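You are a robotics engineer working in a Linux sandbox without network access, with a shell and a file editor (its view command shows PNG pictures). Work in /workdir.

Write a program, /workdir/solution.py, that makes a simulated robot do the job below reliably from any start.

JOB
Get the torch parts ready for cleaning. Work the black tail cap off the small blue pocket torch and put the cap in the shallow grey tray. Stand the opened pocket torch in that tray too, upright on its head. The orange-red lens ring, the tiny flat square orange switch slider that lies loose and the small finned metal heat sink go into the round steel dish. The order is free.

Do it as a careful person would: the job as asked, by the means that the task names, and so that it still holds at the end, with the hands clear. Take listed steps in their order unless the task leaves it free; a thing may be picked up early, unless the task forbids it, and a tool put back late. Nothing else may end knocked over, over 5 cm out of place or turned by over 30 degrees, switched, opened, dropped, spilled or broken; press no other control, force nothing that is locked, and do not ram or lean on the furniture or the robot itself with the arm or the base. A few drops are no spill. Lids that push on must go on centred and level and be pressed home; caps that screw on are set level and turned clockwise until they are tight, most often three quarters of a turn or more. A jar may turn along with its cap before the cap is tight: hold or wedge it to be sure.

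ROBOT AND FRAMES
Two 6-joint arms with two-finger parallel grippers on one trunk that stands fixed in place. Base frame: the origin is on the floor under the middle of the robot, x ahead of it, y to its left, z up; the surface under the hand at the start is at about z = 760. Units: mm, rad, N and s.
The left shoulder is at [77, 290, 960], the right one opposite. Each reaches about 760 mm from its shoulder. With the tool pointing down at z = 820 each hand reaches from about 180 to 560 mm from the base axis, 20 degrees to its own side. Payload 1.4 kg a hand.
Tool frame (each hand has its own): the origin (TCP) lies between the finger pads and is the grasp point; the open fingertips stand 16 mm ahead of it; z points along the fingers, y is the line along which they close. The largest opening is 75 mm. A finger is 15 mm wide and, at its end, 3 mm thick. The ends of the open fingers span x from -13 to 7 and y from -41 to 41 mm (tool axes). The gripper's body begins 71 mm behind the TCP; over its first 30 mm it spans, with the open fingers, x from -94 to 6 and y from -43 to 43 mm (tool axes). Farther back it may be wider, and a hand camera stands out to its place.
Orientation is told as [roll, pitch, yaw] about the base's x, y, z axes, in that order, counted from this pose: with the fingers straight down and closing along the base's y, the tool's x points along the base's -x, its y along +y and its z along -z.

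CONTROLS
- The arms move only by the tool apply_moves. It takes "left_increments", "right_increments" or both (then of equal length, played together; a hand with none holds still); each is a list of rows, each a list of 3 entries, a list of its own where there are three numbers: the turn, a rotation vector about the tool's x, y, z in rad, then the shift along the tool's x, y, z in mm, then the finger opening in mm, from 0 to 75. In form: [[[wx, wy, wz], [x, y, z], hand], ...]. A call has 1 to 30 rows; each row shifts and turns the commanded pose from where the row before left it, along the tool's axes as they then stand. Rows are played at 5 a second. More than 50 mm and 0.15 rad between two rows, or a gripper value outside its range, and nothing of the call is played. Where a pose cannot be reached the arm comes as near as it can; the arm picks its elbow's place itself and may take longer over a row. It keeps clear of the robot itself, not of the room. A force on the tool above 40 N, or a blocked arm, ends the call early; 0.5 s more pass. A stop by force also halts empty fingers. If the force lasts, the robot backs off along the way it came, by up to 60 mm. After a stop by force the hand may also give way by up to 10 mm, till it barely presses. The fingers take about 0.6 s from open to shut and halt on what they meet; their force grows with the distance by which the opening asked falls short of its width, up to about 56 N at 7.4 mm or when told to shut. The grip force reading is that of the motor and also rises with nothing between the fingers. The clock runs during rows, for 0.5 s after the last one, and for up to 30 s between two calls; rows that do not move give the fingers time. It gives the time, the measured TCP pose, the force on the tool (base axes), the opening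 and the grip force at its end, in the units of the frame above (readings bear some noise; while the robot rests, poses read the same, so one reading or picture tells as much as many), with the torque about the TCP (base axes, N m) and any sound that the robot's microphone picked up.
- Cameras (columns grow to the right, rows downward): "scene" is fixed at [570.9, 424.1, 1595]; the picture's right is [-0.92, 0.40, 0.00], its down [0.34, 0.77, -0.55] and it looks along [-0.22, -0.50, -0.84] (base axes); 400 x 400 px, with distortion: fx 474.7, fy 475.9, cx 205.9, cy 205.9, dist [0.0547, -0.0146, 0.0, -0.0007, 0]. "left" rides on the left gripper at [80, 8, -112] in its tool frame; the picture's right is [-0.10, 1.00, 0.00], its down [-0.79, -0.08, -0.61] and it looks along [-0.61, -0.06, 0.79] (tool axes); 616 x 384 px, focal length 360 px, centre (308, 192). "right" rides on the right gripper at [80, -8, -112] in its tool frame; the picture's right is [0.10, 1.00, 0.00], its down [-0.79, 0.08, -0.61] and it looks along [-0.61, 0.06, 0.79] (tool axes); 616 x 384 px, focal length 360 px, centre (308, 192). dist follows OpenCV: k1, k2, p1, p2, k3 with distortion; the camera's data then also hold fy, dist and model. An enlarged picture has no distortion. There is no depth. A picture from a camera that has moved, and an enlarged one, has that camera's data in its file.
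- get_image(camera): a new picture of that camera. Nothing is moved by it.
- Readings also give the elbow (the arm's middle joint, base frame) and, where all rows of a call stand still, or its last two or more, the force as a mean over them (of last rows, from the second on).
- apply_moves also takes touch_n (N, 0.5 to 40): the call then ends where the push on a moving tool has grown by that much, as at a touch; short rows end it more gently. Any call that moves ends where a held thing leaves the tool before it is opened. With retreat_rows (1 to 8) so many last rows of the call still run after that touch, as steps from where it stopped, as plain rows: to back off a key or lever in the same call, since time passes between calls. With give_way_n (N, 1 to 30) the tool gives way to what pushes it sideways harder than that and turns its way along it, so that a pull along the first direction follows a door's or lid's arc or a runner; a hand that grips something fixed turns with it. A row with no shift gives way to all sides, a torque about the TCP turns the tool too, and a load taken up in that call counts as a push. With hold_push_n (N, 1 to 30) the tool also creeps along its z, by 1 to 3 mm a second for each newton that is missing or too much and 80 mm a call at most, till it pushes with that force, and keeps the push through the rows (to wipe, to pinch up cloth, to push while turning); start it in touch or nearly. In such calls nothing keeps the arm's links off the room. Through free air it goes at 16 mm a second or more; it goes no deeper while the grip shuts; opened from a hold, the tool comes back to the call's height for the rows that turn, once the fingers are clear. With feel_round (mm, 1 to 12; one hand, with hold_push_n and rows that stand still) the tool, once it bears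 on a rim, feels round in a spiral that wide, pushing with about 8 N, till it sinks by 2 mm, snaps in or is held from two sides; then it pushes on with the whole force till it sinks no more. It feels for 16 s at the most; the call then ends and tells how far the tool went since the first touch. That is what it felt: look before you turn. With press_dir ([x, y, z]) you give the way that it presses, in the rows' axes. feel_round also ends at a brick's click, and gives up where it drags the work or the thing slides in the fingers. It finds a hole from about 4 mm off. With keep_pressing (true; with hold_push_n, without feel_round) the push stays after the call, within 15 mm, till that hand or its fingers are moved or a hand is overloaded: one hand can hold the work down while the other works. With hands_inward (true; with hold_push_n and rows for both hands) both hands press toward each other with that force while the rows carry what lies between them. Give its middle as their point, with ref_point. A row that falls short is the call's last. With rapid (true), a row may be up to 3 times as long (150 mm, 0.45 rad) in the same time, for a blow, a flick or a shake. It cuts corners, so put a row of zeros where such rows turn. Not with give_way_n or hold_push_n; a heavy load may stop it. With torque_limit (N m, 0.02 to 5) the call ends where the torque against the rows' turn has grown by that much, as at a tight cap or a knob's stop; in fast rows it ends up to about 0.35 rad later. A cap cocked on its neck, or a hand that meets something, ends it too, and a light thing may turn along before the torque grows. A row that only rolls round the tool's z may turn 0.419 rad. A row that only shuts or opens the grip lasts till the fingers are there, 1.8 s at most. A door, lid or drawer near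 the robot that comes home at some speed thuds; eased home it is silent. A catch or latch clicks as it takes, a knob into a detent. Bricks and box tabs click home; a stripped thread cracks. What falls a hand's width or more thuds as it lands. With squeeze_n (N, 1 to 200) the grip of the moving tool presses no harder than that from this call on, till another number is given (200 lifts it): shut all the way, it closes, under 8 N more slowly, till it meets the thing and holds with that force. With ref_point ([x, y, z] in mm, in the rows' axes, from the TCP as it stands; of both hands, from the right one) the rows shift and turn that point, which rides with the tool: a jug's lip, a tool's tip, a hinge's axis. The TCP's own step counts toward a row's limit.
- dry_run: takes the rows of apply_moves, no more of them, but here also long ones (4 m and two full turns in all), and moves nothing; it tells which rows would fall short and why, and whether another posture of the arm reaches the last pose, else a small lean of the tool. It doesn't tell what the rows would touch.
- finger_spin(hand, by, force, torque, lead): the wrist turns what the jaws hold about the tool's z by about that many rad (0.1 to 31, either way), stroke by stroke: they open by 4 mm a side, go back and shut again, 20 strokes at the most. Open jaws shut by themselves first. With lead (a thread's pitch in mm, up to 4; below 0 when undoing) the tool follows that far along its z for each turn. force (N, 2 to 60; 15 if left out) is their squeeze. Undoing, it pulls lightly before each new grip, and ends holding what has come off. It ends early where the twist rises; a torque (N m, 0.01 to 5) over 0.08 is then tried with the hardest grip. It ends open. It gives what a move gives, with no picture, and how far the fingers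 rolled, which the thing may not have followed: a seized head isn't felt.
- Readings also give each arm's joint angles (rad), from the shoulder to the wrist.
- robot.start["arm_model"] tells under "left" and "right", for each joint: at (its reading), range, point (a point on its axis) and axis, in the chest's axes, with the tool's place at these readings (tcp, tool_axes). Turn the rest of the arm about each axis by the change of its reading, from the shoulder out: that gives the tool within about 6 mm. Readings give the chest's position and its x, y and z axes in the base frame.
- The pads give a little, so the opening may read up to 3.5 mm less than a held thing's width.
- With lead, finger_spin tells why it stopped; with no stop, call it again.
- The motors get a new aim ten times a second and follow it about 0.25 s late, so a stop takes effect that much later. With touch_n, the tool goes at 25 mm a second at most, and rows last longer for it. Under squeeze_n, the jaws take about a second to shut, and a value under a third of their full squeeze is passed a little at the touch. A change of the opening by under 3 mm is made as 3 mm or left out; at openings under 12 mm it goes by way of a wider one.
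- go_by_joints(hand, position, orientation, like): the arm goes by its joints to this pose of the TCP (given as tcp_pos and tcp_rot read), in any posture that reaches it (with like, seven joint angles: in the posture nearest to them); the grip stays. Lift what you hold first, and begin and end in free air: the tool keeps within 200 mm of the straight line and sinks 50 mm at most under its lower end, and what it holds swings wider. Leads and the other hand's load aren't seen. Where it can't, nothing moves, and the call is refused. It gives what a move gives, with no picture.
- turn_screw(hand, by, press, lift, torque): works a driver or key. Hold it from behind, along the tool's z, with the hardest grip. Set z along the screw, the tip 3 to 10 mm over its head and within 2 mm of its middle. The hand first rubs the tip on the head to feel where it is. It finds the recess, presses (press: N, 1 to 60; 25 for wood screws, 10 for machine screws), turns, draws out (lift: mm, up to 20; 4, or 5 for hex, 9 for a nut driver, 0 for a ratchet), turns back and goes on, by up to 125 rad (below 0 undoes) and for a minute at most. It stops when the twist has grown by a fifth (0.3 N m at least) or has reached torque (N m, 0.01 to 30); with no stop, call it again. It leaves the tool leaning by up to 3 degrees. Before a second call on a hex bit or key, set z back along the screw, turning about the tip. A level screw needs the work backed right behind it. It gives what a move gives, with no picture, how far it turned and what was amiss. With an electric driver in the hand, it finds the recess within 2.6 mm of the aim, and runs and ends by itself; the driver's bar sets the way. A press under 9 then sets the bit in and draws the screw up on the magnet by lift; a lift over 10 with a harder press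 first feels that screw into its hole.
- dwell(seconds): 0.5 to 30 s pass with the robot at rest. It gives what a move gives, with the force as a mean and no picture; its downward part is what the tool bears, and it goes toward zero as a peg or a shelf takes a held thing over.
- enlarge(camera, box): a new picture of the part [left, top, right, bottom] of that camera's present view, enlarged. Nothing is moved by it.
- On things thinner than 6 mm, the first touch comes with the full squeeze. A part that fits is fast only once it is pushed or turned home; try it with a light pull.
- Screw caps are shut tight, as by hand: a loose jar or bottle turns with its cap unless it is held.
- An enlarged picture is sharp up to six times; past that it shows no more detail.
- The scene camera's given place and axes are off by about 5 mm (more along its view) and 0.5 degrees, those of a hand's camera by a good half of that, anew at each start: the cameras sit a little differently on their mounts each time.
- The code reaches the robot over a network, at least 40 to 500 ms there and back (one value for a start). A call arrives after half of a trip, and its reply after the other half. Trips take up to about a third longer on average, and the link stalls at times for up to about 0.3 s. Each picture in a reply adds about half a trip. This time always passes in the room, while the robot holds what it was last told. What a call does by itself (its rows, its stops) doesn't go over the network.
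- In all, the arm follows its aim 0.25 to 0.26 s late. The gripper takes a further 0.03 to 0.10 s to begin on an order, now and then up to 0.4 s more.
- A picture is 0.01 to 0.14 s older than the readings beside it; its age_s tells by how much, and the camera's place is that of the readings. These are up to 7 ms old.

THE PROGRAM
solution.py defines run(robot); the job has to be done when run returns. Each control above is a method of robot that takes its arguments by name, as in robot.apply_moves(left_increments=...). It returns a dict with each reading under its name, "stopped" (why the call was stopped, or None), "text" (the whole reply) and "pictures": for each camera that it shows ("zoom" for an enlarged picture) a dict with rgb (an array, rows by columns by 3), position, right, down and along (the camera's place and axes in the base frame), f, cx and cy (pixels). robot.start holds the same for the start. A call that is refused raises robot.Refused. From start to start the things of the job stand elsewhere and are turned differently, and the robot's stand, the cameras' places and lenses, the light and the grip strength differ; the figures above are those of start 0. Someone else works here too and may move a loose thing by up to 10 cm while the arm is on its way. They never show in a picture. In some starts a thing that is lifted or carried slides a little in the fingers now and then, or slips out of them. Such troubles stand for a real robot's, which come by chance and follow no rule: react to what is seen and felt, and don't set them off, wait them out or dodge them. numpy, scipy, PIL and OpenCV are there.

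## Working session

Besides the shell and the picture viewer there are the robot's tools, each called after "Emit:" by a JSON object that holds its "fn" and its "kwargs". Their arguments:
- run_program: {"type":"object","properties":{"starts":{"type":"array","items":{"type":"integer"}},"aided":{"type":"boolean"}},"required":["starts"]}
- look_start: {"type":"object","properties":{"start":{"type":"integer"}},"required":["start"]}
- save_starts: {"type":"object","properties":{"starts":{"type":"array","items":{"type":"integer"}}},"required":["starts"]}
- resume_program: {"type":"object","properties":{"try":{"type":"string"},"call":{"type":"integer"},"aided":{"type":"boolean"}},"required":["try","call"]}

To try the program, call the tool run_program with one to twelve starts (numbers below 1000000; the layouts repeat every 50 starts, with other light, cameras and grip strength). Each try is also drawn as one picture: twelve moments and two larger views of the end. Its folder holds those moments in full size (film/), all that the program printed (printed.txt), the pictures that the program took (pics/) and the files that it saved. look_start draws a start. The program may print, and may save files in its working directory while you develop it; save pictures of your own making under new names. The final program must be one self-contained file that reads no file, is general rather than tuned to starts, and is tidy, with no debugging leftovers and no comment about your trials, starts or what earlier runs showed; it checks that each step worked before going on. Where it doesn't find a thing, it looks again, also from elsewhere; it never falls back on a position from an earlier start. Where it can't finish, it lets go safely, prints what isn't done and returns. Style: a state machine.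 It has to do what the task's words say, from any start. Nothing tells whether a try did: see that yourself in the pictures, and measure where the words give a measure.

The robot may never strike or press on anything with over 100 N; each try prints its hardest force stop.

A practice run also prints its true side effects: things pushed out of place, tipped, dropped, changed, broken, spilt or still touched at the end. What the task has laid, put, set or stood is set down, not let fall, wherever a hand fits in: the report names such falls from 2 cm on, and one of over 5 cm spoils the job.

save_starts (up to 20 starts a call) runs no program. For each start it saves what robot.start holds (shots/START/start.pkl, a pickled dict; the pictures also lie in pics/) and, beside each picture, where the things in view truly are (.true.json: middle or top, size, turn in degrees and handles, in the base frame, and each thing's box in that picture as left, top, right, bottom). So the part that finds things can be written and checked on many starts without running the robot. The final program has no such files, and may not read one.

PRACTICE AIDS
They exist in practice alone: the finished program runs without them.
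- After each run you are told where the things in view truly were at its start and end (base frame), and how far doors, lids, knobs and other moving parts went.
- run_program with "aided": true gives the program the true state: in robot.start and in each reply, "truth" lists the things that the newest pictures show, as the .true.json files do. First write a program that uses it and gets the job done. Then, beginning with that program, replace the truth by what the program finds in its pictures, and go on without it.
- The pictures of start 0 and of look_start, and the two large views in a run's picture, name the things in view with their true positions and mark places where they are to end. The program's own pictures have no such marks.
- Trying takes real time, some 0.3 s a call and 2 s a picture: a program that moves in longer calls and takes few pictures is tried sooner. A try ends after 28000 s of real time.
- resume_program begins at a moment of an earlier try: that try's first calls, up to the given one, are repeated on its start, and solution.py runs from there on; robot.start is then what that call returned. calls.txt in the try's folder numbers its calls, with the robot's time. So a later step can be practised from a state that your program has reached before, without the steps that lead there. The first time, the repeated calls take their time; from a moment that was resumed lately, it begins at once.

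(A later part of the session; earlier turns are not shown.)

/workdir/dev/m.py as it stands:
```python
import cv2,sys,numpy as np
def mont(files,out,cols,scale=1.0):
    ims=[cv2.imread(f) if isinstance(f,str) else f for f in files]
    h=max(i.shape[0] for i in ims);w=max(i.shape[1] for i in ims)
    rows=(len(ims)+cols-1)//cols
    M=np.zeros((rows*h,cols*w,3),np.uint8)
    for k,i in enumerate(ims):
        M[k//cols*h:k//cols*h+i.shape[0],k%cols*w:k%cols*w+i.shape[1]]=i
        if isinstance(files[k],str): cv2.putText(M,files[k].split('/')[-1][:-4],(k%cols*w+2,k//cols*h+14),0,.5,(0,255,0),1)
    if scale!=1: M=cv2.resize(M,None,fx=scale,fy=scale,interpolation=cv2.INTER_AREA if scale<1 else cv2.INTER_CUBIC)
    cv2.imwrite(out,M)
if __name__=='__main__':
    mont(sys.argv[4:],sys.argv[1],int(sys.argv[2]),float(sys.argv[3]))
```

```bash
cd /workdir/dev; cat p3_scene.py p4_plan.py
```

```text
# ---------------------------------------------------------------- the fixed camera

class Overview:
    """Finds the things on the table with the fixed camera."""

    LOW, HIGH = np.array([260.0, -540.0]), np.array([750.0, 460.0])
    PIXELS_PER_MM = 1.15

    def __init__(self, rig):
        self.rig = rig
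        picture = rig.start["pictures"]["scene"]
        self.whole, self.size = self.view_of(picture), np.array(picture["rgb"].shape[1::-1])
        self.middle = Fit(np.r_[(self.LOW + self.HIGH) / 2, TABLE], np.eye(3))

    @staticmethod
    def view_of(picture):
        return View(picture["rgb"], picture["position"], camera_axes(picture), picture["f"],
                    (picture["cx"], picture["cy"]))

    def close_up(self, at, radius=0.0):
        half = radius * self.whole.pixels_per_mm(at)
        return self.view_of(self.rig.picture("scene", box_round(self.whole.project(at) + [[-half], [half]],
                                                                self.size, 1 / 6)))

    def table(self):
        """One sharp view of the work area, put together from enlarged pictures."""
        whole = self.rig.picture("scene")["rgb"]
        corners = [[x, y, TABLE] for x in (self.LOW[0], self.HIGH[0]) for y in (self.LOW[1], self.HIGH[1])]
        pixels = np.clip(self.whole.project(corners), 0, self.size)
        low, high = pixels.min(axis=0), pixels.max(axis=0)
        zoom = max(self.PIXELS_PER_MM / self.whole.pixels_per_mm(self.middle.p), 1.0)
        side = np.floor(self.size / zoom)
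        f = self.whole.f * zoom
        centre = (self.whole.centre - low) * zoom
        canvas = np.zeros((*np.int32((high - low) * zoom)[::-1], 4), np.uint8)
        counts = np.ceil((high - low) / (side - 4)).astype(int)
        for cell in np.ndindex(*counts):
            corner = np.clip(low - 2 + np.array(cell) * (side - 4), 0, self.size - side).astype(int)
            (left, top), (right, bottom) = corner, corner + side.astype(int)
            tile = self.rig.picture("scene", [left, top, right, bottom])
            gain = whole[top:bottom, left:right].mean(axis=(0, 1)) / (tile["rgb"].mean(axis=(0, 1)) + 0.1)
            layer = np.dstack([np.uint8(np.clip(tile["rgb"] * gain, 0, 255)), np.ones(tile["rgb"].shape[:2], np.uint8)])
            scale = f / tile["f"]
            shift = centre - 0.5 - scale * (np.array([tile["cx"], tile["cy"]]) - 0.5)
            cv2.warpAffine(layer, np.c_[scale * np.eye(2), shift], canvas.shape[1::-1], canvas,
                           cv2.INTER_LINEAR, cv2.BORDER_TRANSPARENT)
        return View(canvas[..., :3], self.whole.eye, self.whole.axes, f, centre, canvas[..., 3] > 0)

    def spots(self, view, shape):
        """Places where a small thing may lie, the likeliest first: patches of its size on a bare ground."""
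        plan = Plan(view, self.LOW, self.HIGH, TABLE + shape.top / 2, 1.0)
        busy = np.minimum(plan.steepness / 5, 1)
        look = busy if shape.channel == "any" else view.sample(np.float32(view.colours[shape.channel]), plan.pixels)
        bare = (1 - busy) * (view.sample(view.grey, plan.pixels) > 85)

        def total(image, radii):
            return cv2.boxFilter(image, -1, (int(radii * shape.radius) | 1,) * 2, normalize=False)

        def around(image):
            return (total(image, 4.6) - total(image, 3.0)) / (total(np.ones_like(image), 4.6)
                                                              - total(np.ones_like(image), 3.0))

        score = (total(look, 1.3) / total(np.ones_like(look), 1.3) - around(look)) * np.minimum(around(bare) + 0.4, 1)
        score = cv2.GaussianBlur(score, (0, 0), 1.5)
        peaks = np.argwhere((score == ndimage.maximum_filter(score, 31)) & (score > 0.2))
        return [plan.place(cell[::-1]) - shape.middle for cell in sorted(peaks, key=lambda c: -score[tuple(c)])]

    def survey(self, shapes):
        """The things of these shapes that can be seen, as {shape: fit}."""
        view, found = self.table(), {}
        for shape in sorted(shapes, key=lambda s: -s.radius):
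            if shape.radius > HEAT_SINK.radius:
                fit = locate(view, shape, self.middle, (self.HIGH - self.LOW) / 2, height_doubt=0.3)
            else:
                fit = self.pick_out(view, shape)
            if fit:
                found[shape] = fit
                if not isinstance(shape, Vessel):
                    view.hide(shape, fit)
        return found

    def pick_out(self, view, shape):
        """Checks the likely spots for a small thing in close-ups."""
        for spot in self.spots(view, shape)[:6]:
            fit = locate(self.close_up(spot), shape, Fit(spot, np.eye(3)), 15, height_doubt=0.3)
            if fit and fit.support > 0.58:
                return fit
        return None


# ---------------------------------------------------------------- choosing how the hand comes in

TOE = np.array([Fingertips.CORNER, 0.0, Fingertips.END])


def filled(corners):
    """Points spread through the hull of these corners."""
    return np.vstack([np.linspace(a, b, 9) for i, a in enumerate(corners) for b in corners[:i]])


FINGER_POINTS = filled(Hand.FINGER)
BODY_POINTS = np.vstack([filled(np.array([[x, y, -71.0] for x in (-94, 6) for y in (-60, 60)])),
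                         filled(np.array([[x, y, z] for x in (60, 96) for y in (-22, 22) for z in (-130.0, -96.0)]))])


class Way:
    """A way for the tool to meet a spot: its azimuth and lean, and the tool's point that comes to the spot."""

    def __init__(self, spot, azimuth, lean, point, opening, cost):
        self.spot, self.azimuth, self.lean, self.point = spot, azimuth, lean, point
        self.opening, self.cost = opening, cost

    def pose(self, spot=None):
        R = tool_axes(self.azimuth, self.lean)
        return (self.spot if spot is None else spot) - R @ self.point, R

    def within_reach(self, hand):
        p, R = self.pose()
        return all(hand.reaches(place, R) for place in (p + 25 * level(hand.azimuth(p)), drawn_back(p, R)))

    def clearance(self, obstacles):
        p, R = self.pose()
        finger = FINGER_POINTS + [0, self.opening / 2, 0]
        points = p + np.vstack([finger, finger * [1, -1, 1], BODY_POINTS]) @ R.T
        lowest = points[-len(BODY_POINTS):, 2].min() - TABLE
        points = np.vstack([points - R[:, 2] * back for back in (0, 12, 25, 45, 70)])
        return min([lowest] + [shape.gaps(fit.local(points)).min() for shape, fit in obstacles])


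def best_way(hand, ways, obstacles):
    """The cheapest way that the arm reaches, with a price on coming near other things."""
    best, best_cost = None, np.inf
    for way in sorted(ways, key=lambda w: w.cost):
        if way.cost >= best_cost:
            break
        way.gap = way.clearance(obstacles)
        cost = way.cost + 0.3 * max(16 - way.gap, 0) ** 2
        if cost < best_cost and way.within_reach(hand):
            best, best_cost = way, cost
    if best is None:
        raise Trouble(f"out of the {hand.side} arm's reach")
    return best


def viewing_pose(hand, place, azimuth):
    """A pose, as upright as the arm allows, from which the camera sees a place on the table past the fingers."""
    for lean in deg(np.arange(5, 51, 5)):
        R = tool_axes(azimuth, lean)
        p = drawn_back(place - R @ [-55, 0, 0], R, CRUISE + 20)
        if hand.reaches(p + 15 * level(hand.azimuth(p)), R):
            return p, R
    raise Trouble(f"out of the {hand.side} arm's reach")
```

```bash
cd /workdir/dev; cat p5_job.py; cat dbg.py; cat tr.sh b.sh
```

```text
# ---------------------------------------------------------------- the job

NAMES = {CAPPED_TORCH: "the pocket torch", OPEN_TORCH: "the opened pocket torch", CAP: "the tail cap",
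         SLIDER: "the switch slider", HEAT_SINK: "the heat sink", RING: "the lens ring",
         DISH: "the steel dish", TRAY: "the tray"}
PARTS = (SLIDER, HEAT_SINK, RING)
# For each part: the tool's azimuths, counted from the part's own, with the width that the fingers meet there.
GRIPS = {SLIDER: {0: 9, 90: 14}, HEAT_SINK: {0: 20, 90: 22}, RING: {angle: 50 for angle in range(0, 180, 15)}}
SQUEEZE = {SLIDER: 20.0, HEAT_SINK: 30.0, RING: 20.0}
PARKING = {"left": ([220.0, 420.0, 980.0], [260.0, 190.0, 1000.0]),
           "right": ([250.0, -380.0, 980.0], [260.0, -190.0, 1000.0])}
IN_HAND = [10, 10, 10, 0.2, 0.2, 0.2]

# The torch is opened in the air, tilted, with the left hand on its head and the right hand on its tail.
MEETING, MEETING_AZIMUTH, MEETING_TILT = np.array([460.0, -30.0, 850.0]), deg(60), deg(40)
STEEPEST_TAIL_GRIP = deg(45)
ASIDE = np.array([0.0, 100.0, 10.0])
# Heights on the torch's axis, and the tool's points that are brought there.
HEAD_GRIP, CAP_GRIP, TWIST_GRIP, BARREL_GRIP = 9.0, 82.0, 79.0, 69.0
HEAD_PAD, TAIL_PAD, TWIST_PAD = np.array([-4.0, 0, 4]), np.array([-3.0, 0, 5]), np.array([-1.0, 0, 16])
STROKE = deg(90), deg(-45)


def tail_grip_point(height, lean):
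    """Where the torch's foot lies in the frame of a tool that holds it at this height with this lean."""
    return TAIL_PAD + height * np.array([np.sin(lean), 0, np.cos(lean)])


def toe_point(lean):
    """Where a flat part's foot lies in the frame of a tool whose fingertips stand on the table beside it."""
    return TOE + 5 * np.cos(2 * lean) * np.array([-np.cos(lean), 0, np.sin(lean)])


class Job:
    """A state machine: each state is a method that does one step, checks it and returns the next state."""

    def __init__(self, robot):
        self.rig, self.refused = Rig(robot), robot.Refused
        self.left, self.right = self.hands = Hand(self.rig, "left"), Hand(self.rig, "right")
        self.overview = Overview(self.rig)
        self.torch, self.part = CAPPED_TORCH, None
        self.seen, self.placed = {}, set()
        self.setbacks = Counter()

    def run(self):
        state = self.prepare
        while state:
            try:
                state = state()
            except (Trouble, self.refused) as trouble:
                print(f"{state.__name__}: {trouble}")
                self.setbacks[state.__name__, self.part] += 1
                state = self.recover if sum(self.setbacks.values()) < 6 else None

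    # ------------------------------------------------------------ looking and deciding

    def prepare(self):
        for hand in self.hands:
            hand.calibrate_camera()
        return self.survey

    def park(self, hand, choice=0):
        place = np.array(PARKING[hand.side][choice])
        if np.linalg.norm(hand.p - place) > 25:
            hand.fly(place, tool_axes(hand.azimuth(place)))

    def survey(self):
        loads = {hand.load for hand in self.hands}
        sought = [s for s in (TRAY, DISH, self.torch, *PARTS) if s not in loads]
        if self.torch is OPEN_TORCH and CAP not in loads:
            sought.append(CAP)
        self.seen = {}
        for choice in (0, 1):
            for hand in self.hands:
                self.park(hand, choice)
            self.seen.update(self.overview.survey([s for s in sought if s not in self.seen]))
            if all(shape in self.seen or shape in self.placed for shape in sought):
                break
        return self.choose

    def is_done(self, shape):
        if shape not in self.seen:
            return shape in self.placed
        vessel = DISH if shape in PARTS else TRAY
        return vessel in self.seen and vessel.holds(self.seen[vessel].local(self.seen[shape].p)) > 0

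    def choose(self):
        self.part = None
        if self.right.load is CAP:
            return self.put_cap
        if self.left.load is self.torch:
            return self.unscrew if self.torch.capped else self.take_barrel
        if self.right.load is self.torch:
            return self.hand_over if self.torch.capped else self.stand_torch
        if self.left.load:
            self.part = self.left.load
            return self.put_part
        if self.torch.capped:
            return self.take_torch
        for part in PARTS:
            if not self.is_done(part):
                self.part = part
                return self.take_part
        print("done", [(NAMES[s], self.is_done(s), s in self.seen) for s in (CAP, OPEN_TORCH, *PARTS)])
        return None

    def recover(self):
        for hand in self.hands:
            if hand.load and not hand.holds():
                hand.load = None
            if not hand.load:
                hand.grip(min(hand.opening + 20, Hand.OPEN))
                hand.rise()
        return self.survey

    def where(self, shape):
        if shape not in self.seen:
            raise Trouble(f"{NAMES[shape]} is not to be seen")
        return self.seen[shape]

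    def others(self, *but):
        return [(shape, fit) for shape, fit in self.seen.items() if shape not in but]

    @staticmethod
    def sight(hand, shape, guess, within, height_doubt=6.0):
        """A resting thing as the hand's camera sees it."""
        view = hand.look(guess.place(shape.middle), max(shape.radius, shape.top / 2) + within + 10)
        if hand.load:
            view.hide(hand.load, hand.carried)
        fit = locate(view, shape, guess, within, height_doubt, known=True)
        if fit is None or flat_distance(fit.p, guess.p) > 1.5 * within:
            raise Trouble(f"{NAMES[shape]} is not where it was")
        return fit

    @staticmethod
    def sight_held(hand, shape, guess):
        """The torch in either hand as this hand's camera sees it."""
        for radius in (90, 200):
            fit = find_coloured(hand.look(guess.place(shape.middle), radius), shape, guess, IN_HAND, 45, on_table=False)
            if fit:
                return fit
        raise Trouble(f"{NAMES[shape]} is not to be seen in the hand")

    # ------------------------------------------------------------ the torch

    def take_torch(self):
        hand, torch = self.right, self.where(self.torch)
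        way = best_way(hand, [Way(torch.p, hand.azimuth(torch.p) + deg(side), deg(lean),
                                  tail_grip_point(CAP_GRIP, deg(lean)), Hand.OPEN, abs(lean - 28) + abs(side) / 3)
                              for lean in range(20, 46, 5) for side in range(-45, 46, 15)], self.others(self.torch))
        hand.asked_opening = Hand.OPEN
        p, R = way.pose()
        hand.fly(drawn_back(p, R, CRUISE + 20), R)
        for back, within in ((35, 45), (0, 20)):
            torch = self.sight(hand, self.torch, torch, within)
            R = swing(UP, torch.axis) @ way.pose()[1]
            hand.move(torch.p - R @ way.point - R[:, 2] * back, R, 2.0)
        for _ in range(3):
            torch = self.sight(hand, self.torch, torch, 20)
            if np.linalg.norm(torch.place([0, 0, CAP_GRIP]) - hand.p - hand.R @ TAIL_PAD) < 3:
                break
            hand.move(torch.p - R @ way.point, R, 1.5)
        hand.grasp(self.torch, torch, 25, 45.0, way.lean)
        hand.move(hand.p + UP * 40 - hand.R[:, 2] * 35, hand.R)
        hand.check_load()
        del self.seen[self.torch]
        return self.hand_over

    def hand_over(self):
        giver, taker = self.right, self.left
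        twist = tool_axes(MEETING_AZIMUTH, MEETING_TILT)
        R = tool_axes(MEETING_AZIMUTH, MEETING_TILT + giver.load_lean)
        R = swing(R @ giver.held.axis, -twist[:, 2]) @ R
        giver.fly(MEETING - R @ giver.held.p, R)
        giver.check_load()
        giver.note_load(self.sight_held(giver, self.torch, giver.carried))
        torch, R = giver.carried, self.head_grip_axes()
        taker.asked_opening = Hand.OPEN
        taker.fly(torch.place([0, 0, HEAD_GRIP]) - R @ HEAD_PAD - R[:, 2] * 75, R)
        torch = self.close_in(taker, torch, HEAD_GRIP, HEAD_PAD,
                              lambda fit: swing(R[:, 0], -fit.axis) @ R, (40, 0), 3.0)
        taker.grasp(self.torch, torch, 35, 200.0, 0.0)
        self.torch_seen_by_right = giver.carried
        giver.release(Hand.OPEN)
        giver.move(giver.p + self.torch_seen_by_right.axis * 35, giver.R)
        return self.choose

    @staticmethod
    def head_grip_axes():
        x, y, z = tool_axes(MEETING_AZIMUTH, MEETING_TILT).T
        return turn(-z * deg(30)) @ np.array([z, -y, x]).T

    def close_in(self, hand, torch, height, pad, axes, distances, tolerance):
        """Brings the tool's pad point to a height on the axis of the torch in the other hand, looking on the way."""
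        for step in range(len(distances) + 3):
            torch = self.sight_held(hand, self.torch, torch)
            target, R = torch.place([0, 0, height]), axes(torch)
            if step >= len(distances) and np.linalg.norm(target - hand.p - hand.R @ pad) < tolerance:
                break
            back = distances[min(step, len(distances) - 1)]
            hand.move(target - R @ pad - R[:, 2] * back, R, 4.0 if back else 1.5)
        return torch

    def unscrew(self):
        hand, holder = self.right, self.left

        def axes(fit, roll=STROKE[0]):
            R = tool_axes(MEETING_AZIMUTH, MEETING_TILT, roll)
            return swing(R[:, 2], -fit.axis) @ R

        def pose(fit, roll, back=0.0):
            R = axes(fit, roll)
            return fit.place([0, 0, TWIST_GRIP + back]) - R @ TWIST_PAD, R

        def roll_round(fit, start, end):
            hand.run([pose(fit, roll) for roll in np.linspace(start, end, int(abs(end - start) / 0.13) + 2)[1:]])

        torch = self.torch_seen_by_right
        hand.asked_opening = 58.0
        hand.travel(*pose(torch, STROKE[0], 40))
        for stroke in range(12):
            holder.check_load()
            torch = self.close_in(hand, torch, TWIST_GRIP, TWIST_PAD, axes, (0,) if stroke else (20, 0), 2.5)
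            width = hand.grip(0, 45.0)
            if abs(width - 24) > 3:
                raise Trouble("the fingers missed the cap")
            roll_round(torch, *STROKE)
            apart = (hand.p - holder.p) @ torch.axis
            hand.move(hand.p + torch.axis * 22, hand.R)
            gain = (hand.p - holder.p) @ torch.axis - apart
            print("gain", round(gain, 1), hand.opening)
            if gain > 12 and hand.opening > 20:
                break
            hand.move(hand.p - torch.axis * 22, hand.R)
            hand.grip(58.0)
            roll_round(torch, *STROKE[::-1])
        else:
            raise Trouble("the cap does not come off")
        self.torch, self.torch_seen_by_right = OPEN_TORCH, torch
        holder.load = OPEN_TORCH
        hand.load, hand.load_width, hand.load_lean = CAP, width, 0.0
        hand.held = Fit(TWIST_PAD + [0, 0, TWIST_GRIP - Torch.BARREL_END], DOWNWARD)
        hand.move(hand.p + torch.axis * 30, hand.R)
        self.torch_seen_by_right = self.sight_held(hand, OPEN_TORCH, torch)
        return self.choose

    def tray_spots(self, keep_off):
        tray = self.where(TRAY)
        spots = [tray.place([x, y, TRAY.floor]) for x in (-45, -20, 0, 20, 45) for y in (-20, 0, 20)]
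        return [(spot, 0.1 * abs(tray.local(spot)[1]) + 0.1 * (45 - abs(tray.local(spot)[0]))) for spot in spots
                if keep_off not in self.seen or flat_distance(spot, self.seen[keep_off].p) > 60]

    def set_down(self, hand, vessel, way, R):
        """Lowers the load to the way's spot in a vessel and lets go. Returns the vessel and the load as they stand."""
        spot, fit = self.seen[vessel].local(way.spot), self.seen[vessel]
        above = UP * (vessel.top - vessel.floor + 22)
        hand.fly(*viewing_pose(hand, fit.p, way.azimuth))
        hand.check_load()
        fit = self.sight(hand, vessel, fit, 45)
        hand.travel(fit.place(spot) - R @ way.point + above, R, 6.0)
        closer = self.sight(hand, vessel, fit, 20)
        if vessel is DISH:
            fit = closer
        p = fit.place(spot) - R @ way.point
        hand.move(p + UP * 22, R, 4.0)
        if not hand.touch_down(22):
            raise Trouble(f"no floor was felt in {NAMES[vessel]}")
        hand.check_load()
        load, shape = hand.carried, hand.load
        print('miss down', load.p - fit.place(spot), np.degrees(load.axis))
        hand.release(way.opening)
        self.placed.add(shape)
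        self.seen[shape] = Fit(self.seen[vessel].place(spot), np.eye(3))
        hand.move(hand.p + above, R)
        return fit, Fit(load.p, np.eye(3))

    def put_cap(self):
        hand = self.right
        way = best_way(hand, [Way(spot, hand.azimuth(spot) + deg(side), deg(lean), hand.held.p, 45, cost + lean + abs(side) / 3)
                              for spot, cost in self.tray_spots(OPEN_TORCH)
                              for lean in range(10, 46, 5) for side in (-30, 0, 30)], self.others())
        if self.left.load and flat_distance(self.left.p, MEETING) < 50:
            self.left.move(self.left.p + ASIDE, self.left.R)
        _, cap = self.set_down(hand, TRAY, way, way.pose()[1])
        self.sight(hand, CAP, cap, 25)
        return self.choose

    def tray_way(self, hand, leans, point):
        return best_way(hand, [Way(spot, hand.azimuth(spot) + deg(side), lean, point(lean), 60,
                                   cost + 60 * abs(lean - deg(28)) + abs(side) / 3)
                               for spot, cost in self.tray_spots(CAP) for lean in leans for side in (-30, 0, 30)],
                        self.others())

    def take_barrel(self):
        hand, giver = self.right, self.left
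        lean = self.tray_way(hand, deg(np.arange(25, 46, 5)), lambda lean: tail_grip_point(BARREL_GRIP, lean)).lean
        R = self.head_grip_axes()
        twist = tool_axes(MEETING_AZIMUTH, MEETING_TILT)
        R = swing(R @ giver.held.axis, -twist[:, 2]) @ R
        hand.rise()
        giver.travel(MEETING - R @ giver.held.p, R)
        giver.check_load()
        torch, R = giver.carried, tool_axes(MEETING_AZIMUTH, MEETING_TILT + lean)
        hand.asked_opening = 65.0
        hand.fly(torch.place([0, 0, BARREL_GRIP]) - R @ TAIL_PAD - R[:, 2] * 65, R)
        torch = self.close_in(hand, torch, BARREL_GRIP, TAIL_PAD, lambda fit: swing(-twist[:, 2], fit.axis) @ R, (30, 0), 2.5)
        hand.grasp(self.torch, torch, 24, 200.0, lean)
        giver.release(Hand.OPEN)
        giver.move(giver.p - giver.R[:, 2] * 75, giver.R)
        self.park(giver)
        return self.choose

    def stand_torch(self):
        hand = self.right
        hand.check_load()
        hand.note_load(self.sight_held(hand, self.torch, hand.carried))
        way = self.tray_way(hand, [hand.load_lean], lambda lean: hand.held.p)
        R = way.pose()[1]
        _, torch = self.set_down(hand, TRAY, way, swing(R @ hand.held.axis, UP) @ R)
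        self.sight(hand, self.torch, torch, 20)
        return self.survey

    # ------------------------------------------------------------ the loose parts

    def take_part(self):
        hand, part, fit = self.left, self.part, self.where(self.part)
        ways, ahead = [], hand.azimuth(fit.p)
        for angle, width in GRIPS[part].items():
            side = wrapped(fit.yaw + deg(angle) - ahead, np.pi)
            for lean in deg(np.arange(10, 51, 5)):
                for room in (25, 15):
                    way = Way(fit.p, ahead + side, lean, toe_point(lean), width + room,
                              60 * abs(lean - deg(14)) + 8 * abs(side) + width - room / 2)
                    way.width, way.twist = width, ahead + side - fit.yaw
                    ways.append(way)
        way = best_way(hand, ways, self.others(part))
        hand.asked_opening = way.opening
        p, R = way.pose()
        hand.fly(drawn_back(p, R), R)

        def aim(fit):
            if part is not RING:
                way.azimuth += wrapped(fit.yaw + way.twist - way.azimuth, np.pi)
            return way.pose(fit.p)

        fit = self.sight(hand, part, fit, 45)
        p, R = aim(fit)
        hand.move(drawn_back(p, R, p[2] + part.top + 22), R)
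        fit = self.sight(hand, part, fit, 20)
        drift = np.zeros(3)
        for _ in range(4):
            p, R = aim(fit)
            hand.move(p + drift + UP * 10, R, 2.0)
            hand.touch_down(10)
            table = (hand.p + hand.R @ TOE)[2]
            fit = self.sight(hand, part, Fit(hand.eye + (fit.p - hand.eye) * (hand.eye[2] - table) / (hand.eye[2] - fit.p[2]), fit.R), 15, 0.5)
            miss = (aim(fit)[0] - hand.p) * [1, 1, 0]
            print("miss", miss, table - TABLE, np.degrees(wrapped(way.azimuth - heading(-hand.R[:, 0]))))
            if abs(miss @ level(way.azimuth)) < 3 and np.linalg.norm(miss) < 5:
                break
            drift += 0.5 * (p + drift - hand.p) * [1, 1, 0] - 0.5 * drift
            hand.move(hand.p + UP * 16, hand.R)
        hand.grasp(part, fit, way.width, SQUEEZE[part], way.lean)
        hand.move(hand.p + UP * 35, hand.R)
        hand.check_load()
        del self.seen[part]
        return self.choose

    def put_part(self):
        hand, part, dish = self.left, self.part, self.where(DISH)
        ahead = hand.azimuth(dish.p)
        wish = {SLIDER: 8, HEAT_SINK: -10, RING: 9}[part]
        way = best_way(hand, [Way(dish.p + UP * (DISH.floor + 1) + level(ahead) * forward, ahead + deg(side), deg(lean),
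                                  hand.held.p, hand.load_width + 9, abs(lean - 20) + abs(forward - wish) + abs(side) / 3)
                              for lean in range(15, 51, 5) for forward in (-10, -5, 0, 5, 9) for side in (-30, 0, 30)],
                       self.others(*PARTS))
        dish, fit = self.set_down(hand, DISH, way, way.pose()[1])
        hand.grip(Hand.OPEN)
        hand.look()
        return self.survey


def run(robot):
    Job(robot).run()


# ======== DEV ONLY
import pickle,os,sys
np.set_printoptions(precision=1,suppress=True,linewidth=200)
LOG=[];_call=Rig.call;OUT=open('trace.txt','w');_print=print
def note(*a): _print(len(LOG),*a,file=OUT,flush=True)
def print(*a):
    note('>>',*a)
    if not str(a[0]).startswith(('gain','miss')): _print(*a)
def call(self,control,**k):
    r=_call(self,control,**k);LOG.append((control,k,{a:b for a,b in r.items() if a!='pictures'}))
    if 'left_tcp_pos' in r:
        extra=[l for l in r['text'].split('\n') if not l.startswith(('left','right','chest','clock'))]
        for h in ('left','right'):
            if h+'_increments' in k: note('   ',h[0],len(k[h+'_increments']),np.array(r[h+'_tcp_pos']),'F',r[h+'_force'],'op',r[h+'_opening'],r[h+'_grasp_force'],r['clock'],'push' if 'hold_push_n' in k else '',extra or '')
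    return r
Rig.call=call
def draw(view,items,g=.7):
    im=(255*np.clip(view.rgb[:,:,::-1]/230,0,1)**g).astype(np.uint8).copy()
    e=cv2.morphologyEx(np.uint8(view.usable),cv2.MORPH_GRADIENT,np.ones((2,2),np.uint8))>0; im[e]=(0,120,0)
    for shape,fit in items:
        if fit is None: continue
        for ch,P,T,O in shape.outline(fit.local(view.eye)):
            for u in view.project(fit.place(P)):
                cv2.circle(im,tuple(np.int32(np.clip(u,-5000,5000)*8).tolist()),5,{'blue':(0,255,255),'dark':(255,0,255)}.get(ch,(0,255,0)),-1,shift=3)
    return im
os.makedirs('dbg',exist_ok=True);DEPTH=[0]
def spy(fn):
    def w(view,shape,guess,*a,**k):
        DEPTH[0]+=1
        try: f=fn(view,shape,guess,*a,**k)
        finally: DEPTH[0]-=1
        if DEPTH[0]==0:
            n=NAMES[shape].split()[-1];base=f'dbg/{len(LOG):03d}_{n}'
            note(' see',n,None if f is None else (f.p,'d',f.p-guess.p,np.degrees(f.axis)[:2],round(np.degrees(f.yaw)),round(float(f.support),2)))
            cv2.imwrite(base+'.jpg',draw(view,[(shape,f)]))
            if view.rgb.shape[1]<=616 or f is None:
                pickle.dump((np.uint8(np.clip(view.rgb,0,255)),view.eye,view.axes,view.f,view.centre,view.usable,NAMES[shape],(guess.p,guess.R),a,k,fn.__name__,f and (f.p,f.R)),open(base+'.pkl','wb'))
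        return f
    return w
locate,find_coloured=spy(locate),spy(find_coloured)
_best=best_way
def best_way(hand,ways,obs):
    w=_best(hand,ways,obs);note(' way',w.spot,'az',round(np.degrees(w.azimuth)),round(np.degrees(w.azimuth-hand.azimuth(w.spot))),'lean',round(np.degrees(w.lean)),'op',w.opening,'gap %.0f'%w.gap);return w
def wrap(name):
    fn=getattr(Job,name)
    def w(self):
        note('==',name);return fn(self)
    w.__name__=name;setattr(Job,name,w)
for n,f in list(vars(Job).items()):
    if callable(f) and getattr(f,'__code__',None) and f.__code__.co_argcount==1 and n not in('run','choose') and not isinstance(f,staticmethod) and f.__code__.co_flags&4==0 and 'return self.' in __import__('inspect').getsource(f): wrap(n)
_run=run
def run(robot):
    try: _run(robot)
    finally: pickle.dump(LOG,open('log.pkl','wb'))
# usage: tr.sh run start [from to]
grep -v '^[0-9]*     [lr] ' /workdir/runs/$(printf %03d $1)_start$2/trace.txt | awk -v a=${3:-0} -v b=${4:-99999} '$1>=a&&$1<=b' | sed 's/array//g; s/[][(),'"'"']//g; s/  */ /g' | cut -c1-150
cd /workdir/dev; cat p[0-5]_*.py dbg.py $1 > ../solution.py; python3 -m py_compile ../solution.py
```

Emit:
{"fn": "run_program", "kwargs": {"starts": [1,2,3,4,5,6], "aided": true}}

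```text
start 1: the program ran to its end; ended at 722 s after 495 calls; force stops 0; side effects: none; picture: runs/014_start1/film.png
truly, at the start (base frame, mm): pocket torch middle [635.0, -140.0, 798.0], turned -91.0 degrees; parts tray top [590.0, -349.0, 764.0], turned -101.0 degrees; lens ring middle [478.0, -7.0, 765.0], turned 43.0 degrees; steel dish middle [610.0, -4.0, 781.0], turned 125.0 degrees; switch cap middle [417.0, 55.0, 761.0], turned -24.0 degrees; used heat sink middle [600.0, 125.0, 766.0], turned 173.0 degrees; torch tail cap middle [635.0, -140.0, 844.0], turned -91.0 degrees; pocket torch switch middle [620.0, -140.0, 802.0], slid to -0.0 (shut 0.0, open 6.0); parts tray middle [590.0, -349.0, 772.0], turned -101.0 degrees
truly, at the end (base frame, mm): pocket torch middle [599.0, -316.0, 802.0], turned -108.0 degrees; parts tray top [589.0, -354.0, 764.0], turned -101.0 degrees; lens ring middle [619.0, -5.0, 783.0], turned 48.0 degrees; steel dish middle [623.0, -8.0, 781.0], turned 123.0 degrees; used heat sink middle [634.0, -14.0, 777.0], turned 150.0 degrees; torch tail cap middle [565.0, -397.0, 772.0], turned -113.0 degrees; parts tray middle [589.0, -354.0, 772.0], turned -101.0 degrees
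truly, parts that move: pocket torch switch slides from 0 (shut) to 6 (open) mm: -0 at the start, -0 to -0 on the way, -0 at the end; red clip jaw turns from 0 (shut) to 14 (open) degrees: -0 at the start, -0 to -0 on the way, -0 at the end; volume knob turns from 0 (shut) to 270 (open) degrees: 70 at the start, 70 to 70 on the way, 70 at the end; bass knob turns from -135 (shut) to 135 (open) degrees: -0 at the start, -0 to -0 on the way, -0 at the end; treble knob turns from -135 (shut) to 135 (open) degrees: 50 at the start, 50 to 50 on the way, 50 at the end; small black clip jaw turns from 0 (shut) to 14 (open) degrees: -0 at the start, -0 to -0 on the way, -0 at the end; phone power button slides from 0 (shut) to 0 (open) mm: -0 at the start, -0 to -0 on the way, -0 at the end
take_part: the left fingers shut to 0.0 mm instead of 20
take_part: the lens ring is not where it was
take_part: the lens ring is not where it was
take_part: the left fingers shut to 0.0 mm instead of 50
take_part: the lens ring is not where it was
done [('the tail cap', np.True_, True), ('the opened pocket torch', np.True_, True), ('the switch slider', True, False), ('the heat sink', True, False), ('the lens ring', True, False)]

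start 2: the program ran to its end; ended at 378 s after 327 calls; force stops 0; side effects: none; picture: runs/014_start2/film.png
truly, at the start (base frame, mm): pocket torch middle [450.0, -34.0, 798.0], turned 69.0 degrees; parts tray top [600.0, -181.0, 764.0], turned -1.0 degrees; lens ring middle [489.0, 58.0, 765.0], turned 93.0 degrees; steel dish middle [586.0, 115.0, 781.0], turned 77.0 degrees; switch cap middle [395.0, 120.0, 761.0], turned -30.0 degrees; used heat sink middle [532.0, 348.0, 766.0], turned -25.0 degrees; torch tail cap middle [450.0, -34.0, 844.0], turned 69.0 degrees; parts tray middle [600.0, -181.0, 772.0], turned -1.0 degrees
truly, at the end (base frame, mm): pocket torch middle [633.0, -178.0, 802.0], turned 48.0 degrees; parts tray top [600.0, -181.0, 764.0], turned -1.0 degrees; lens ring middle [599.0, 115.0, 788.0], turned 58.0 degrees; steel dish middle [586.0, 115.0, 781.0], turned 77.0 degrees; used heat sink middle [598.0, 109.0, 776.0], turned -22.0 degrees; torch tail cap middle [561.0, -177.0, 772.0], turned 41.0 degrees; sponge middle [520.0, 650.0, 776.0]
truly, parts that move: pocket torch switch slides from 0 (shut) to 6 (open) mm: -0 at the start, -0 to -0 on the way, -0 at the end; volume knob turns from 0 (shut) to 270 (open) degrees: 70 at the start, 70 to 70 on the way, 70 at the end; bass knob turns from -135 (shut) to 135 (open) degrees: -0 at the start, -0 to -0 on the way, -0 at the end; treble knob turns from -135 (shut) to 135 (open) degrees: 50 at the start, 50 to 50 on the way, 50 at the end; red clip jaw turns from 0 (shut) to 14 (open) degrees: -0 at the start, -0 to -0 on the way, -0 at the end; cell tester sliding contact slides from 0 (shut) to 12 (open) mm: 0 at the start, 0 to 0 on the way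, 0 at the end
stand_torch: out of the right arm's reach
done [('the tail cap', np.True_, True), ('the opened pocket torch', np.True_, True), ('the switch slider', True, False), ('the heat sink', True, False), ('the lens ring', np.True_, True)]

start 3: the program ran to its end; ended at 326 s after 279 calls; force stops 0; side effects: none; picture: runs/014_start3/film.png
truly, at the start (base frame, mm): pocket torch middle [573.0, -16.0, 798.0], turned -39.0 degrees; parts tray top [471.0, -279.0, 764.0], turned 6.0 degrees; lens ring middle [393.0, 28.0, 765.0], turned -116.0 degrees; steel dish middle [564.0, 214.0, 781.0], turned 59.0 degrees; switch cap middle [340.0, 83.0, 761.0], turned 104.0 degrees; used heat sink middle [390.0, 224.0, 766.0], turned -146.0 degrees; torch tail cap middle [573.0, -16.0, 844.0], turned -39.0 degrees; pocket torch switch middle [563.0, -28.0, 802.0], slid to -0.0 (shut 0.0, open 6.0); parts tray middle [471.0, -279.0, 772.0], turned 6.0 degrees
truly, at the end (base frame, mm): pocket torch middle [518.0, -278.0, 802.0], turned -67.0 degrees; parts tray top [471.0, -279.0, 764.0], turned 6.0 degrees; lens ring middle [575.0, 211.0, 787.0], turned -85.0 degrees; steel dish middle [564.0, 215.0, 781.0], turned 58.0 degrees; switch cap middle [576.0, 211.0, 768.0], turned 169.0 degrees; used heat sink middle [560.0, 215.0, 775.0], turned 170.0 degrees; torch tail cap middle [422.0, -284.0, 772.0], turned -65.0 degrees; parts tray middle [471.0, -279.0, 772.0], turned 6.0 degrees; block battery middle [605.0, -479.0, 768.0], turned 82.0 degrees; stylus middle [620.0, -301.0, 764.0], turned 75.0 degrees
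truly, parts that move: pocket torch switch slides from 0 (shut) to 6 (open) mm: -0 at the start, -0 to -0 on the way, -0 at the end; red clip jaw turns from 0 (shut) to 14 (open) degrees: -0 at the start, -0 to -0 on the way, -0 at the end; volume knob turns from 0 (shut) to 270 (open) degrees: 70 at the start, 70 to 70 on the way, 70 at the end; bass knob turns from -135 (shut) to 135 (open) degrees: -0 at the start, -0 to -0 on the way, -0 at the end; treble knob turns from -135 (shut) to 135 (open) degrees: 50 at the start, 50 to 50 on the way, 50 at the end; cell tester sliding contact slides from 0 (shut) to 12 (open) mm: 0 at the start, 0 to 0 on the way, 0 at the end
done [('the tail cap', np.True_, True), ('the opened pocket torch', np.True_, True), ('the switch slider', True, False), ('the heat sink', True, False), ('the lens ring', np.True_, True)]

start 4: the program ran to its end; ended at 163 s after 132 calls; force stops 0; side effects: pocket torch tipped; pocket torch is still touched; picture: runs/014_start4/film.png
truly, at the start (base frame, mm): pocket torch middle [602.0, -87.0, 798.0], turned -169.0 degrees; parts tray top [482.0, -319.0, 764.0], turned 134.0 degrees; lens ring middle [413.0, -91.0, 765.0], turned -163.0 degrees; steel dish middle [578.0, 91.0, 781.0], turned 168.0 degrees; switch cap middle [550.0, 223.0, 761.0], turned 8.0 degrees; used heat sink middle [481.0, 102.0, 766.0], turned 63.0 degrees; parts tray middle [482.0, -319.0, 772.0], turned 134.0 degrees; torch tail cap middle [602.0, -87.0, 844.0], turned -169.0 degrees; stylus middle [670.0, -351.0, 764.0], turned 75.0 degrees; treble knob middle [699.0, 102.0, 771.0], turned to 50.0 degrees (shut -135.0, open 135.0)
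truly, at the end (base frame, mm): pocket torch middle [248.0, 435.0, 969.0], turned -52.0 degrees; parts tray top [482.0, -319.0, 764.0], turned 134.0 degrees; lens ring middle [413.0, -91.0, 765.0], turned -163.0 degrees; steel dish middle [578.0, 91.0, 781.0], turned 168.0 degrees; switch cap middle [550.0, 223.0, 761.0], turned 8.0 degrees; used heat sink middle [481.0, 102.0, 766.0], turned 63.0 degrees; torch tail cap middle [284.0, 465.0, 968.0], turned -52.0 degrees; parts tray middle [482.0, -319.0, 772.0], turned 134.0 degrees; volume knob middle [708.0, 64.0, 771.0], turned to 70.0 degrees (shut 0.0, open 270.0); bass knob middle [704.0, 83.0, 771.0], turned to -0.0 degrees (shut -135.0, open 135.0); stylus middle [670.0, -351.0, 764.0], turned 75.0 degrees; phone middle [751.0, -14.0, 764.0], turned -78.0 degrees; torch reflector middle [761.0, -207.0, 777.0], turned -58.0 degrees; treble knob middle [699.0, 102.0, 771.0], turned to 50.0 degrees (shut -135.0, open 135.0); red clip jaw middle [780.0, -129.0, 767.0], turned to -0.0 degrees (shut 0.0, open 14.0); red clip middle [779.0, -129.0, 764.0], turned 164.0 degrees
truly, parts that move: treble knob turns from -135 (shut) to 135 (open) degrees: 50 at the start, 50 to 50 on the way, 50 at the end; volume knob turns from 0 (shut) to 270 (open) degrees: 70 at the start, 70 to 70 on the way, 70 at the end; red clip jaw turns from 0 (shut) to 14 (open) degrees: -0 at the start, -0 to -0 on the way, -0 at the end; bass knob turns from -135 (shut) to 135 (open) degrees: -0 at the start, -0 to -0 on the way, -0 at the end; pocket torch switch slides from 0 (shut) to 6 (open) mm: -0 at the start, -0 to -0 on the way, 0 at the end
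unscrew: the pocket torch is not to be seen in the hand
unscrew: the pocket torch is not to be seen in the hand
unscrew: the pocket torch is not to be seen in the hand
unscrew: the pocket torch is not to be seen in the hand
unscrew: the pocket torch is not to be seen in the hand
unscrew: the pocket torch is not to be seen in the hand

start 5: the program ran to its end; ended at 166 s after 150 calls; force stops 0; side effects: pocket torch tipped; pocket torch is still touched; picture: runs/014_start5/film.png
truly, at the start (base frame, mm): pocket torch middle [443.0, -40.0, 798.0], turned 24.0 degrees; parts tray top [446.0, -205.0, 764.0], turned -18.0 degrees; lens ring middle [422.0, 33.0, 765.0], turned -129.0 degrees; steel dish middle [568.0, 108.0, 781.0], turned -122.0 degrees; switch cap middle [487.0, 301.0, 761.0], turned -80.0 degrees; used heat sink middle [621.0, 265.0, 766.0], turned -123.0 degrees; torch tail cap middle [443.0, -40.0, 844.0], turned 24.0 degrees; pocket torch switch middle [449.0, -54.0, 802.0], slid to -0.0 (shut 0.0, open 6.0); parts tray middle [446.0, -205.0, 772.0], turned -18.0 degrees
truly, at the end (base frame, mm): pocket torch middle [243.0, 439.0, 977.0], turned 122.0 degrees; parts tray top [446.0, -205.0, 764.0], turned -18.0 degrees; lens ring middle [422.0, 33.0, 765.0], turned -129.0 degrees; steel dish middle [568.0, 108.0, 781.0], turned -122.0 degrees; switch cap middle [487.0, 301.0, 761.0], turned -80.0 degrees; used heat sink middle [621.0, 265.0, 766.0], turned -123.0 degrees; torch tail cap middle [283.0, 462.0, 979.0], turned 122.0 degrees; parts tray middle [446.0, -205.0, 772.0], turned -18.0 degrees; stylus middle [670.0, -301.0, 764.0], turned 75.0 degrees; torch reflector middle [761.0, -157.0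, 777.0], turned -58.0 degrees; volume knob middle [708.0, 114.0, 771.0], turned to 70.0 degrees (shut 0.0, open 270.0); red clip jaw middle [780.0, -79.0, 767.0], turned to -0.0 degrees (shut 0.0, open 14.0); phone middle [751.0, 36.0, 764.0], turned -78.0 degrees; black lamp wire middle [789.0, -137.0, 782.0]; red clip middle [779.0, -79.0, 764.0], turned 164.0 degrees; bass knob middle [704.0, 133.0, 771.0], turned to -0.0 degrees (shut -135.0, open 135.0)
truly, parts that move: pocket torch switch slides from 0 (shut) to 6 (open) mm: -0 at the start, -0 to -0 on the way, -0 at the end; volume knob turns from 0 (shut) to 270 (open) degrees: 70 at the start, 70 to 70 on the way, 70 at the end; bass knob turns from -135 (shut) to 135 (open) degrees: -0 at the start, -0 to -0 on the way, -0 at the end; treble knob turns from -135 (shut) to 135 (open) degrees: 50 at the start, 50 to 50 on the way, 50 at the end; red clip jaw turns from 0 (shut) to 14 (open) degrees: -0 at the start, -0 to -0 on the way, -0 at the end
unscrew: the pocket torch is not to be seen in the hand
unscrew: the pocket torch is not to be seen in the hand
unscrew: the pocket torch is not to be seen in the hand
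unscrew: the pocket torch is not to be seen in the hand
unscrew: the pocket torch is not to be seen in the hand
unscrew: the pocket torch is not to be seen in the hand

start 6: the program ran to its end; ended at 327 s after 308 calls; force stops 0; side effects: none; picture: runs/014_start6/film.png
truly, at the start (base frame, mm): pocket torch middle [471.0, -23.0, 798.0], turned -81.0 degrees; parts tray top [469.0, -278.0, 764.0], turned -20.0 degrees; lens ring middle [412.0, 86.0, 765.0], turned 87.0 degrees; steel dish middle [540.0, 228.0, 781.0], turned -78.0 degrees; switch cap middle [321.0, 304.0, 761.0], turned -72.0 degrees; used heat sink middle [502.0, 360.0, 766.0], turned 138.0 degrees; torch tail cap middle [471.0, -23.0, 844.0], turned -81.0 degrees; pocket torch switch middle [456.0, -26.0, 802.0], slid to -0.0 (shut 0.0, open 6.0); parts tray middle [469.0, -278.0, 772.0], turned -20.0 degrees; block battery middle [605.0, -479.0, 768.0], turned 82.0 degrees; glass fuse middle [606.0, -560.0, 763.0], turned -75.0 degrees; treble knob middle [649.0, 152.0, 771.0], turned to 50.0 degrees (shut -135.0, open 135.0); bass knob middle [654.0, 133.0, 771.0], turned to -0.0 degrees (shut -135.0, open 135.0); volume knob middle [658.0, 114.0, 771.0], turned to 70.0 degrees (shut 0.0, open 270.0); stylus middle [620.0, -301.0, 764.0], turned 75.0 degrees
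truly, at the end (base frame, mm): pocket torch middle [420.0, -264.0, 802.0], turned -109.0 degrees; parts tray top [469.0, -277.0, 764.0], turned -20.0 degrees; lens ring middle [412.0, 86.0, 765.0], turned 87.0 degrees; steel dish middle [540.0, 228.0, 781.0], turned -78.0 degrees; switch cap middle [545.0, 226.0, 768.0], turned -97.0 degrees; used heat sink middle [488.0, 279.0, 766.0], turned 143.0 degrees; treble knob middle [649.0, 152.0, 771.0], turned to 50.0 degrees (shut -135.0, open 135.0); bass knob middle [654.0, 133.0, 771.0], turned to -0.0 degrees (shut -135.0, open 135.0); volume knob middle [658.0, 114.0, 771.0], turned to 70.0 degrees (shut 0.0, open 270.0); amplifier middle [707.0, 145.0, 770.0], turned 102.0 degrees; pocket torch switch middle [406.0, -259.0, 806.0], slid to -0.0 (shut 0.0, open 6.0); cell tester middle [710.0, 455.0, 776.0], turned -90.0 degrees; amplifier power plug middle [763.0, 181.0, 770.0], turned 102.0 degrees; parts tray middle [469.0, -277.0, 772.0], turned -20.0 degrees; phone middle [701.0, 36.0, 764.0], turned -78.0 degrees; torch tail cap middle [504.0, -296.0, 772.0], turned -115.0 degrees
truly, parts that move: pocket torch switch slides from 0 (shut) to 6 (open) mm: -0 at the start, -0 to -0 on the way, -0 at the end; treble knob turns from -135 (shut) to 135 (open) degrees: 50 at the start, 50 to 50 on the way, 50 at the end; bass knob turns from -135 (shut) to 135 (open) degrees: -0 at the start, -0 to -0 on the way, -0 at the end; volume knob turns from 0 (shut) to 270 (open) degrees: 70 at the start, 70 to 70 on the way, 70 at the end; red clip jaw turns from 0 (shut) to 14 (open) degrees: -0 at the start, -0 to -0 on the way, -0 at the end
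take_part: the heat sink is not where it was
take_part: the heat sink is not where it was
take_part: the heat sink is not where it was
take_part: the heat sink is not where it was
take_part: the heat sink is not where it was
take_part: the heat sink is not where it was
```

```bash
cd /workdir/dev; sh tr.sh 14 4 0 75; echo; sh tr.sh 14 5 0 90; ls ../runs/014_start4/dbg | tr '\n' ' '
```

```text
0 == prepare
2 == survey
11 see tray 483.4 -318.4 760. d -21.6 -278.4 0. 0. 0. 134 0.68
11 see dish 578.2 94.4 760. d 73.2 134.4 0. 0. 0. 0 0.75
11 see ring 412.1 -88.7 760. d -92.9 -48.7 -0. -0. 0. 2 0.88
11 see torch 602.2 -84.3 759.8 d 97.2 -44.3 -0.2 0. -0. 0 0.93
12 see sink 481.4 104.4 760. d -6.6 2.4 0. 0. 0. 64 0.77
13 see slider 550.5 226.2 759.8 d 0.5 0.2 -0.2 -0. 0.1 9 0.76
13 == take_torch
13 way 602.2 -84.3 759.8 az 22 0 lean 30 op 75.0 gap 78
15 see torch 610.4 -84.8 761.3 d 8.3 -0.4 1.5 -0.7 1.9 0 0.85
18 see torch 607.1 -82.5 763.5 d -3.3 2.2 2.2 -1.4 1.7 0 0.81
24 see torch 606.1 -81.4 763.6 d -1. 1.1 0.1 -1.5 1.8 0 0.83
27 see torch 606. -80.5 763.6 d -0.1 1. -0. -1.2 1.7 0 0.88
29 == hand_over
31 see torch 464.5 -28.8 858.4 d 2.4 -2.2 6.3 -20.1 -32. 31 0.96
33 see torch 456. -50.4 871.4 d -8.4 -21.6 13. -23.6 -29.9 31 0.64
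35 see torch 456.7 -48.6 871.4 d 0.6 1.8 0. -23.3 -29.9 31 0.6
38 see torch 457. -43.7 870. d 0.3 4.9 -1.4 -23. -30.6 31 0.61
44 see torch 458. -42.5 870.6 d 0.9 1.2 0.7 -23. -31. 31 0.61
49 see torch 456.1 -45.4 870.4 d -1.9 -2.9 -0.2 -23. -30.3 31 0.62
57 == unscrew
59 see torch None
60 see torch None
60 >> unscrew: the pocket torch is not to be seen in the hand
60 == recover
61 == survey
71 see tray 483.4 -318.4 760. d -21.6 -278.4 0. 0. 0. 134 0.68
71 see dish 578.2 94.4 760. d 73.2 134.4 0. 0. 0. 0 0.75
71 see ring 412.1 -88.7 760. d -92.9 -48.7 -0. -0. 0. -2 0.89
72 see sink 481.4 104.4 760. d -6.6 2.4 0. 0. 0. 64 0.76
73 see slider 550.5 226.2 759.8 d 0.5 0.2 -0.2 -0.1 0.1 8 0.76
73 == unscrew
75 see torch None

0 == prepare
2 == survey
17 see tray 446.2 -188.8 760. d -58.8 -148.8 0. 0. 0. 162 0.83
17 see dish 567.4 123.2 760. d 62.4 163.2 0. 0. 0. 0 0.77
17 see ring 422.2 48.7 760. d -82.8 88.7 -0. 0. -0. 1 0.95
17 see torch 443.1 -24.5 759.9 d -61.9 15.5 -0.1 0.2 -0.1 0 0.78
18 see sink 622. 278.8 760. d 0. -4.2 0. 0. 0. 56 0.78
19 see slider 488.3 316.2 759.9 d -0.7 0.2 -0.1 -0. 0.1 101 0.93
19 == take_torch
19 way 443.1 -24.5 759.9 az 36 0 lean 30 op 75.0 gap 52
21 see torch 440.6 -32.1 757.3 d -2.6 -7.6 -2.6 2.9 -1.6 0 0.9
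23 see torch 441.7 -34.2 759.6 d 1.2 -2.1 2.3 2.3 -2.1 0 0.82
28 see torch 442. -35.3 760.7 d 0.3 -1.1 1.1 2.1 -2.1 0 0.85
30 == hand_over
32 see torch 459.6 -29.2 851.4 d 0.9 0.5 1.8 -18.1 -32. 16 0.92
34 see torch 452.6 -41.3 844.5 d -7. -12.1 -6.9 -13.2 -29.3 19 0.71
36 see torch 454.5 -35.4 846.4 d 1.8 5.9 1.9 -13.2 -30.5 19 0.63
39 see torch 456.2 -33. 846.3 d 1.8 2.5 -0.1 -12.9 -30.9 19 0.67
42 see torch 457.2 -32.9 846.7 d 0.9 0.1 0.4 -12.9 -30.8 19 0.71
45 == unscrew
47 see torch None
48 see torch None
48 >> unscrew: the pocket torch is not to be seen in the hand
48 == recover
49 == survey
65 see tray 446.2 -188.8 760. d -58.8 -148.8 0. 0. 0. 162 0.83
65 see dish 568.6 123.2 760. d 63.6 163.2 0. 0. 0. 0 0.77
65 see ring 422.2 48.7 760. d -82.8 88.7 -0. 0. -0. 1 0.93
66 see sink 622. 278.8 760. d 0. -4.2 0. 0. 0. 56 0.78
67 see slider 488.3 316.2 759.9 d -0.7 0.2 -0.1 -0. 0.1 101 0.93
67 == unscrew
69 see torch None
70 see torch None
70 >> unscrew: the pocket torch is not to be seen in the hand
70 == recover
71 == survey
85 see tray 446.2 -188.8 760. d -58.8 -148.8 0. 0. 0. 162 0.83
85 see dish 568.6 123.2 760. d 63.6 163.2 0. 0. 0. 0 0.77
85 see ring 422.2 48.7 760. d -82.8 88.7 -0. 0. -0. 1 0.93
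86 see sink 622. 278.8 760. d 0. -4.2 0. 0. 0. 56 0.78
87 see slider 488.2 316.3 759.9 d -0.8 0.3 -0.1 -0. 0.1 101 0.93
87 == unscrew
89 see torch None
90 see torch None
90 >> unscrew: the pocket torch is not to be seen in the hand
90 == recover
011_dish.jpg 011_ring.jpg 011_torch.jpg 011_tray.jpg 012_sink.jpg 012_sink.pkl 013_slider.jpg 013_slider.pkl 015_torch.jpg 015_torch.pkl 018_torch.jpg 018_torch.pkl 024_torch.jpg 024_torch.pkl 027_torch.jpg 027_torch.pkl 031_torch.jpg 031_torch.pkl 033_torch.jpg 033_torch.pkl 035_torch.jpg 035_torch.pkl 038_torch.jpg 038_torch.pkl 044_torch.jpg 044_torch.pkl 049_torch.jpg 049_torch.pkl 059_torch.jpg 059_torch.pkl 060_torch.jpg 060_torch.pkl 071_dish.jpg 071_ring.jpg 071_tray.jpg 072_sink.jpg 072_sink.pkl 073_slider.jpg 073_slider.pkl 075_torch.jpg 075_torch.pkl 076_torch.jpg 076_torch.pkl 085_dish.jpg 085_ring.jpg 085_tray.jpg 086_sink.jpg 086_sink.pkl 087_slider.jpg 087_slider.pkl 089_torch.jpg 089_torch.pkl 090_torch.jpg 090_torch.pkl 099_dish.jpg 099_ring.jpg 099_tray.jpg 100_sink.jpg 100_sink.pkl 101_slider.jpg 101_slider.pkl 103_torch.jpg 103_torch.pkl 104_torch.jpg 104_torch.pkl 113_dish.jpg 113_ring.jpg 113_tray.jpg 114_sink.jpg 114_sink.pkl 115_slider.jpg 115_slider.pkl 117_torch.jpg 117_torch.pkl 118_torch.jpg 118_torch.pkl 127_dish.jpg 127_ring.jpg 127_tray.jpg 128_sink.jpg 128_sink.pkl 129_slider.jpg 129_slider.pkl 131_torch.jpg 131_torch.pkl 132_torch.jpg 132_torch.pkl 
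```

```bash
cd /workdir; python3 dev/m.py /tmp/m.png 3 0.8 runs/014_start4/dbg/{031,049,059,060}_torch.jpg runs/014_start5/dbg/{047,048}_torch.jpg
```

```text
(no output)
```

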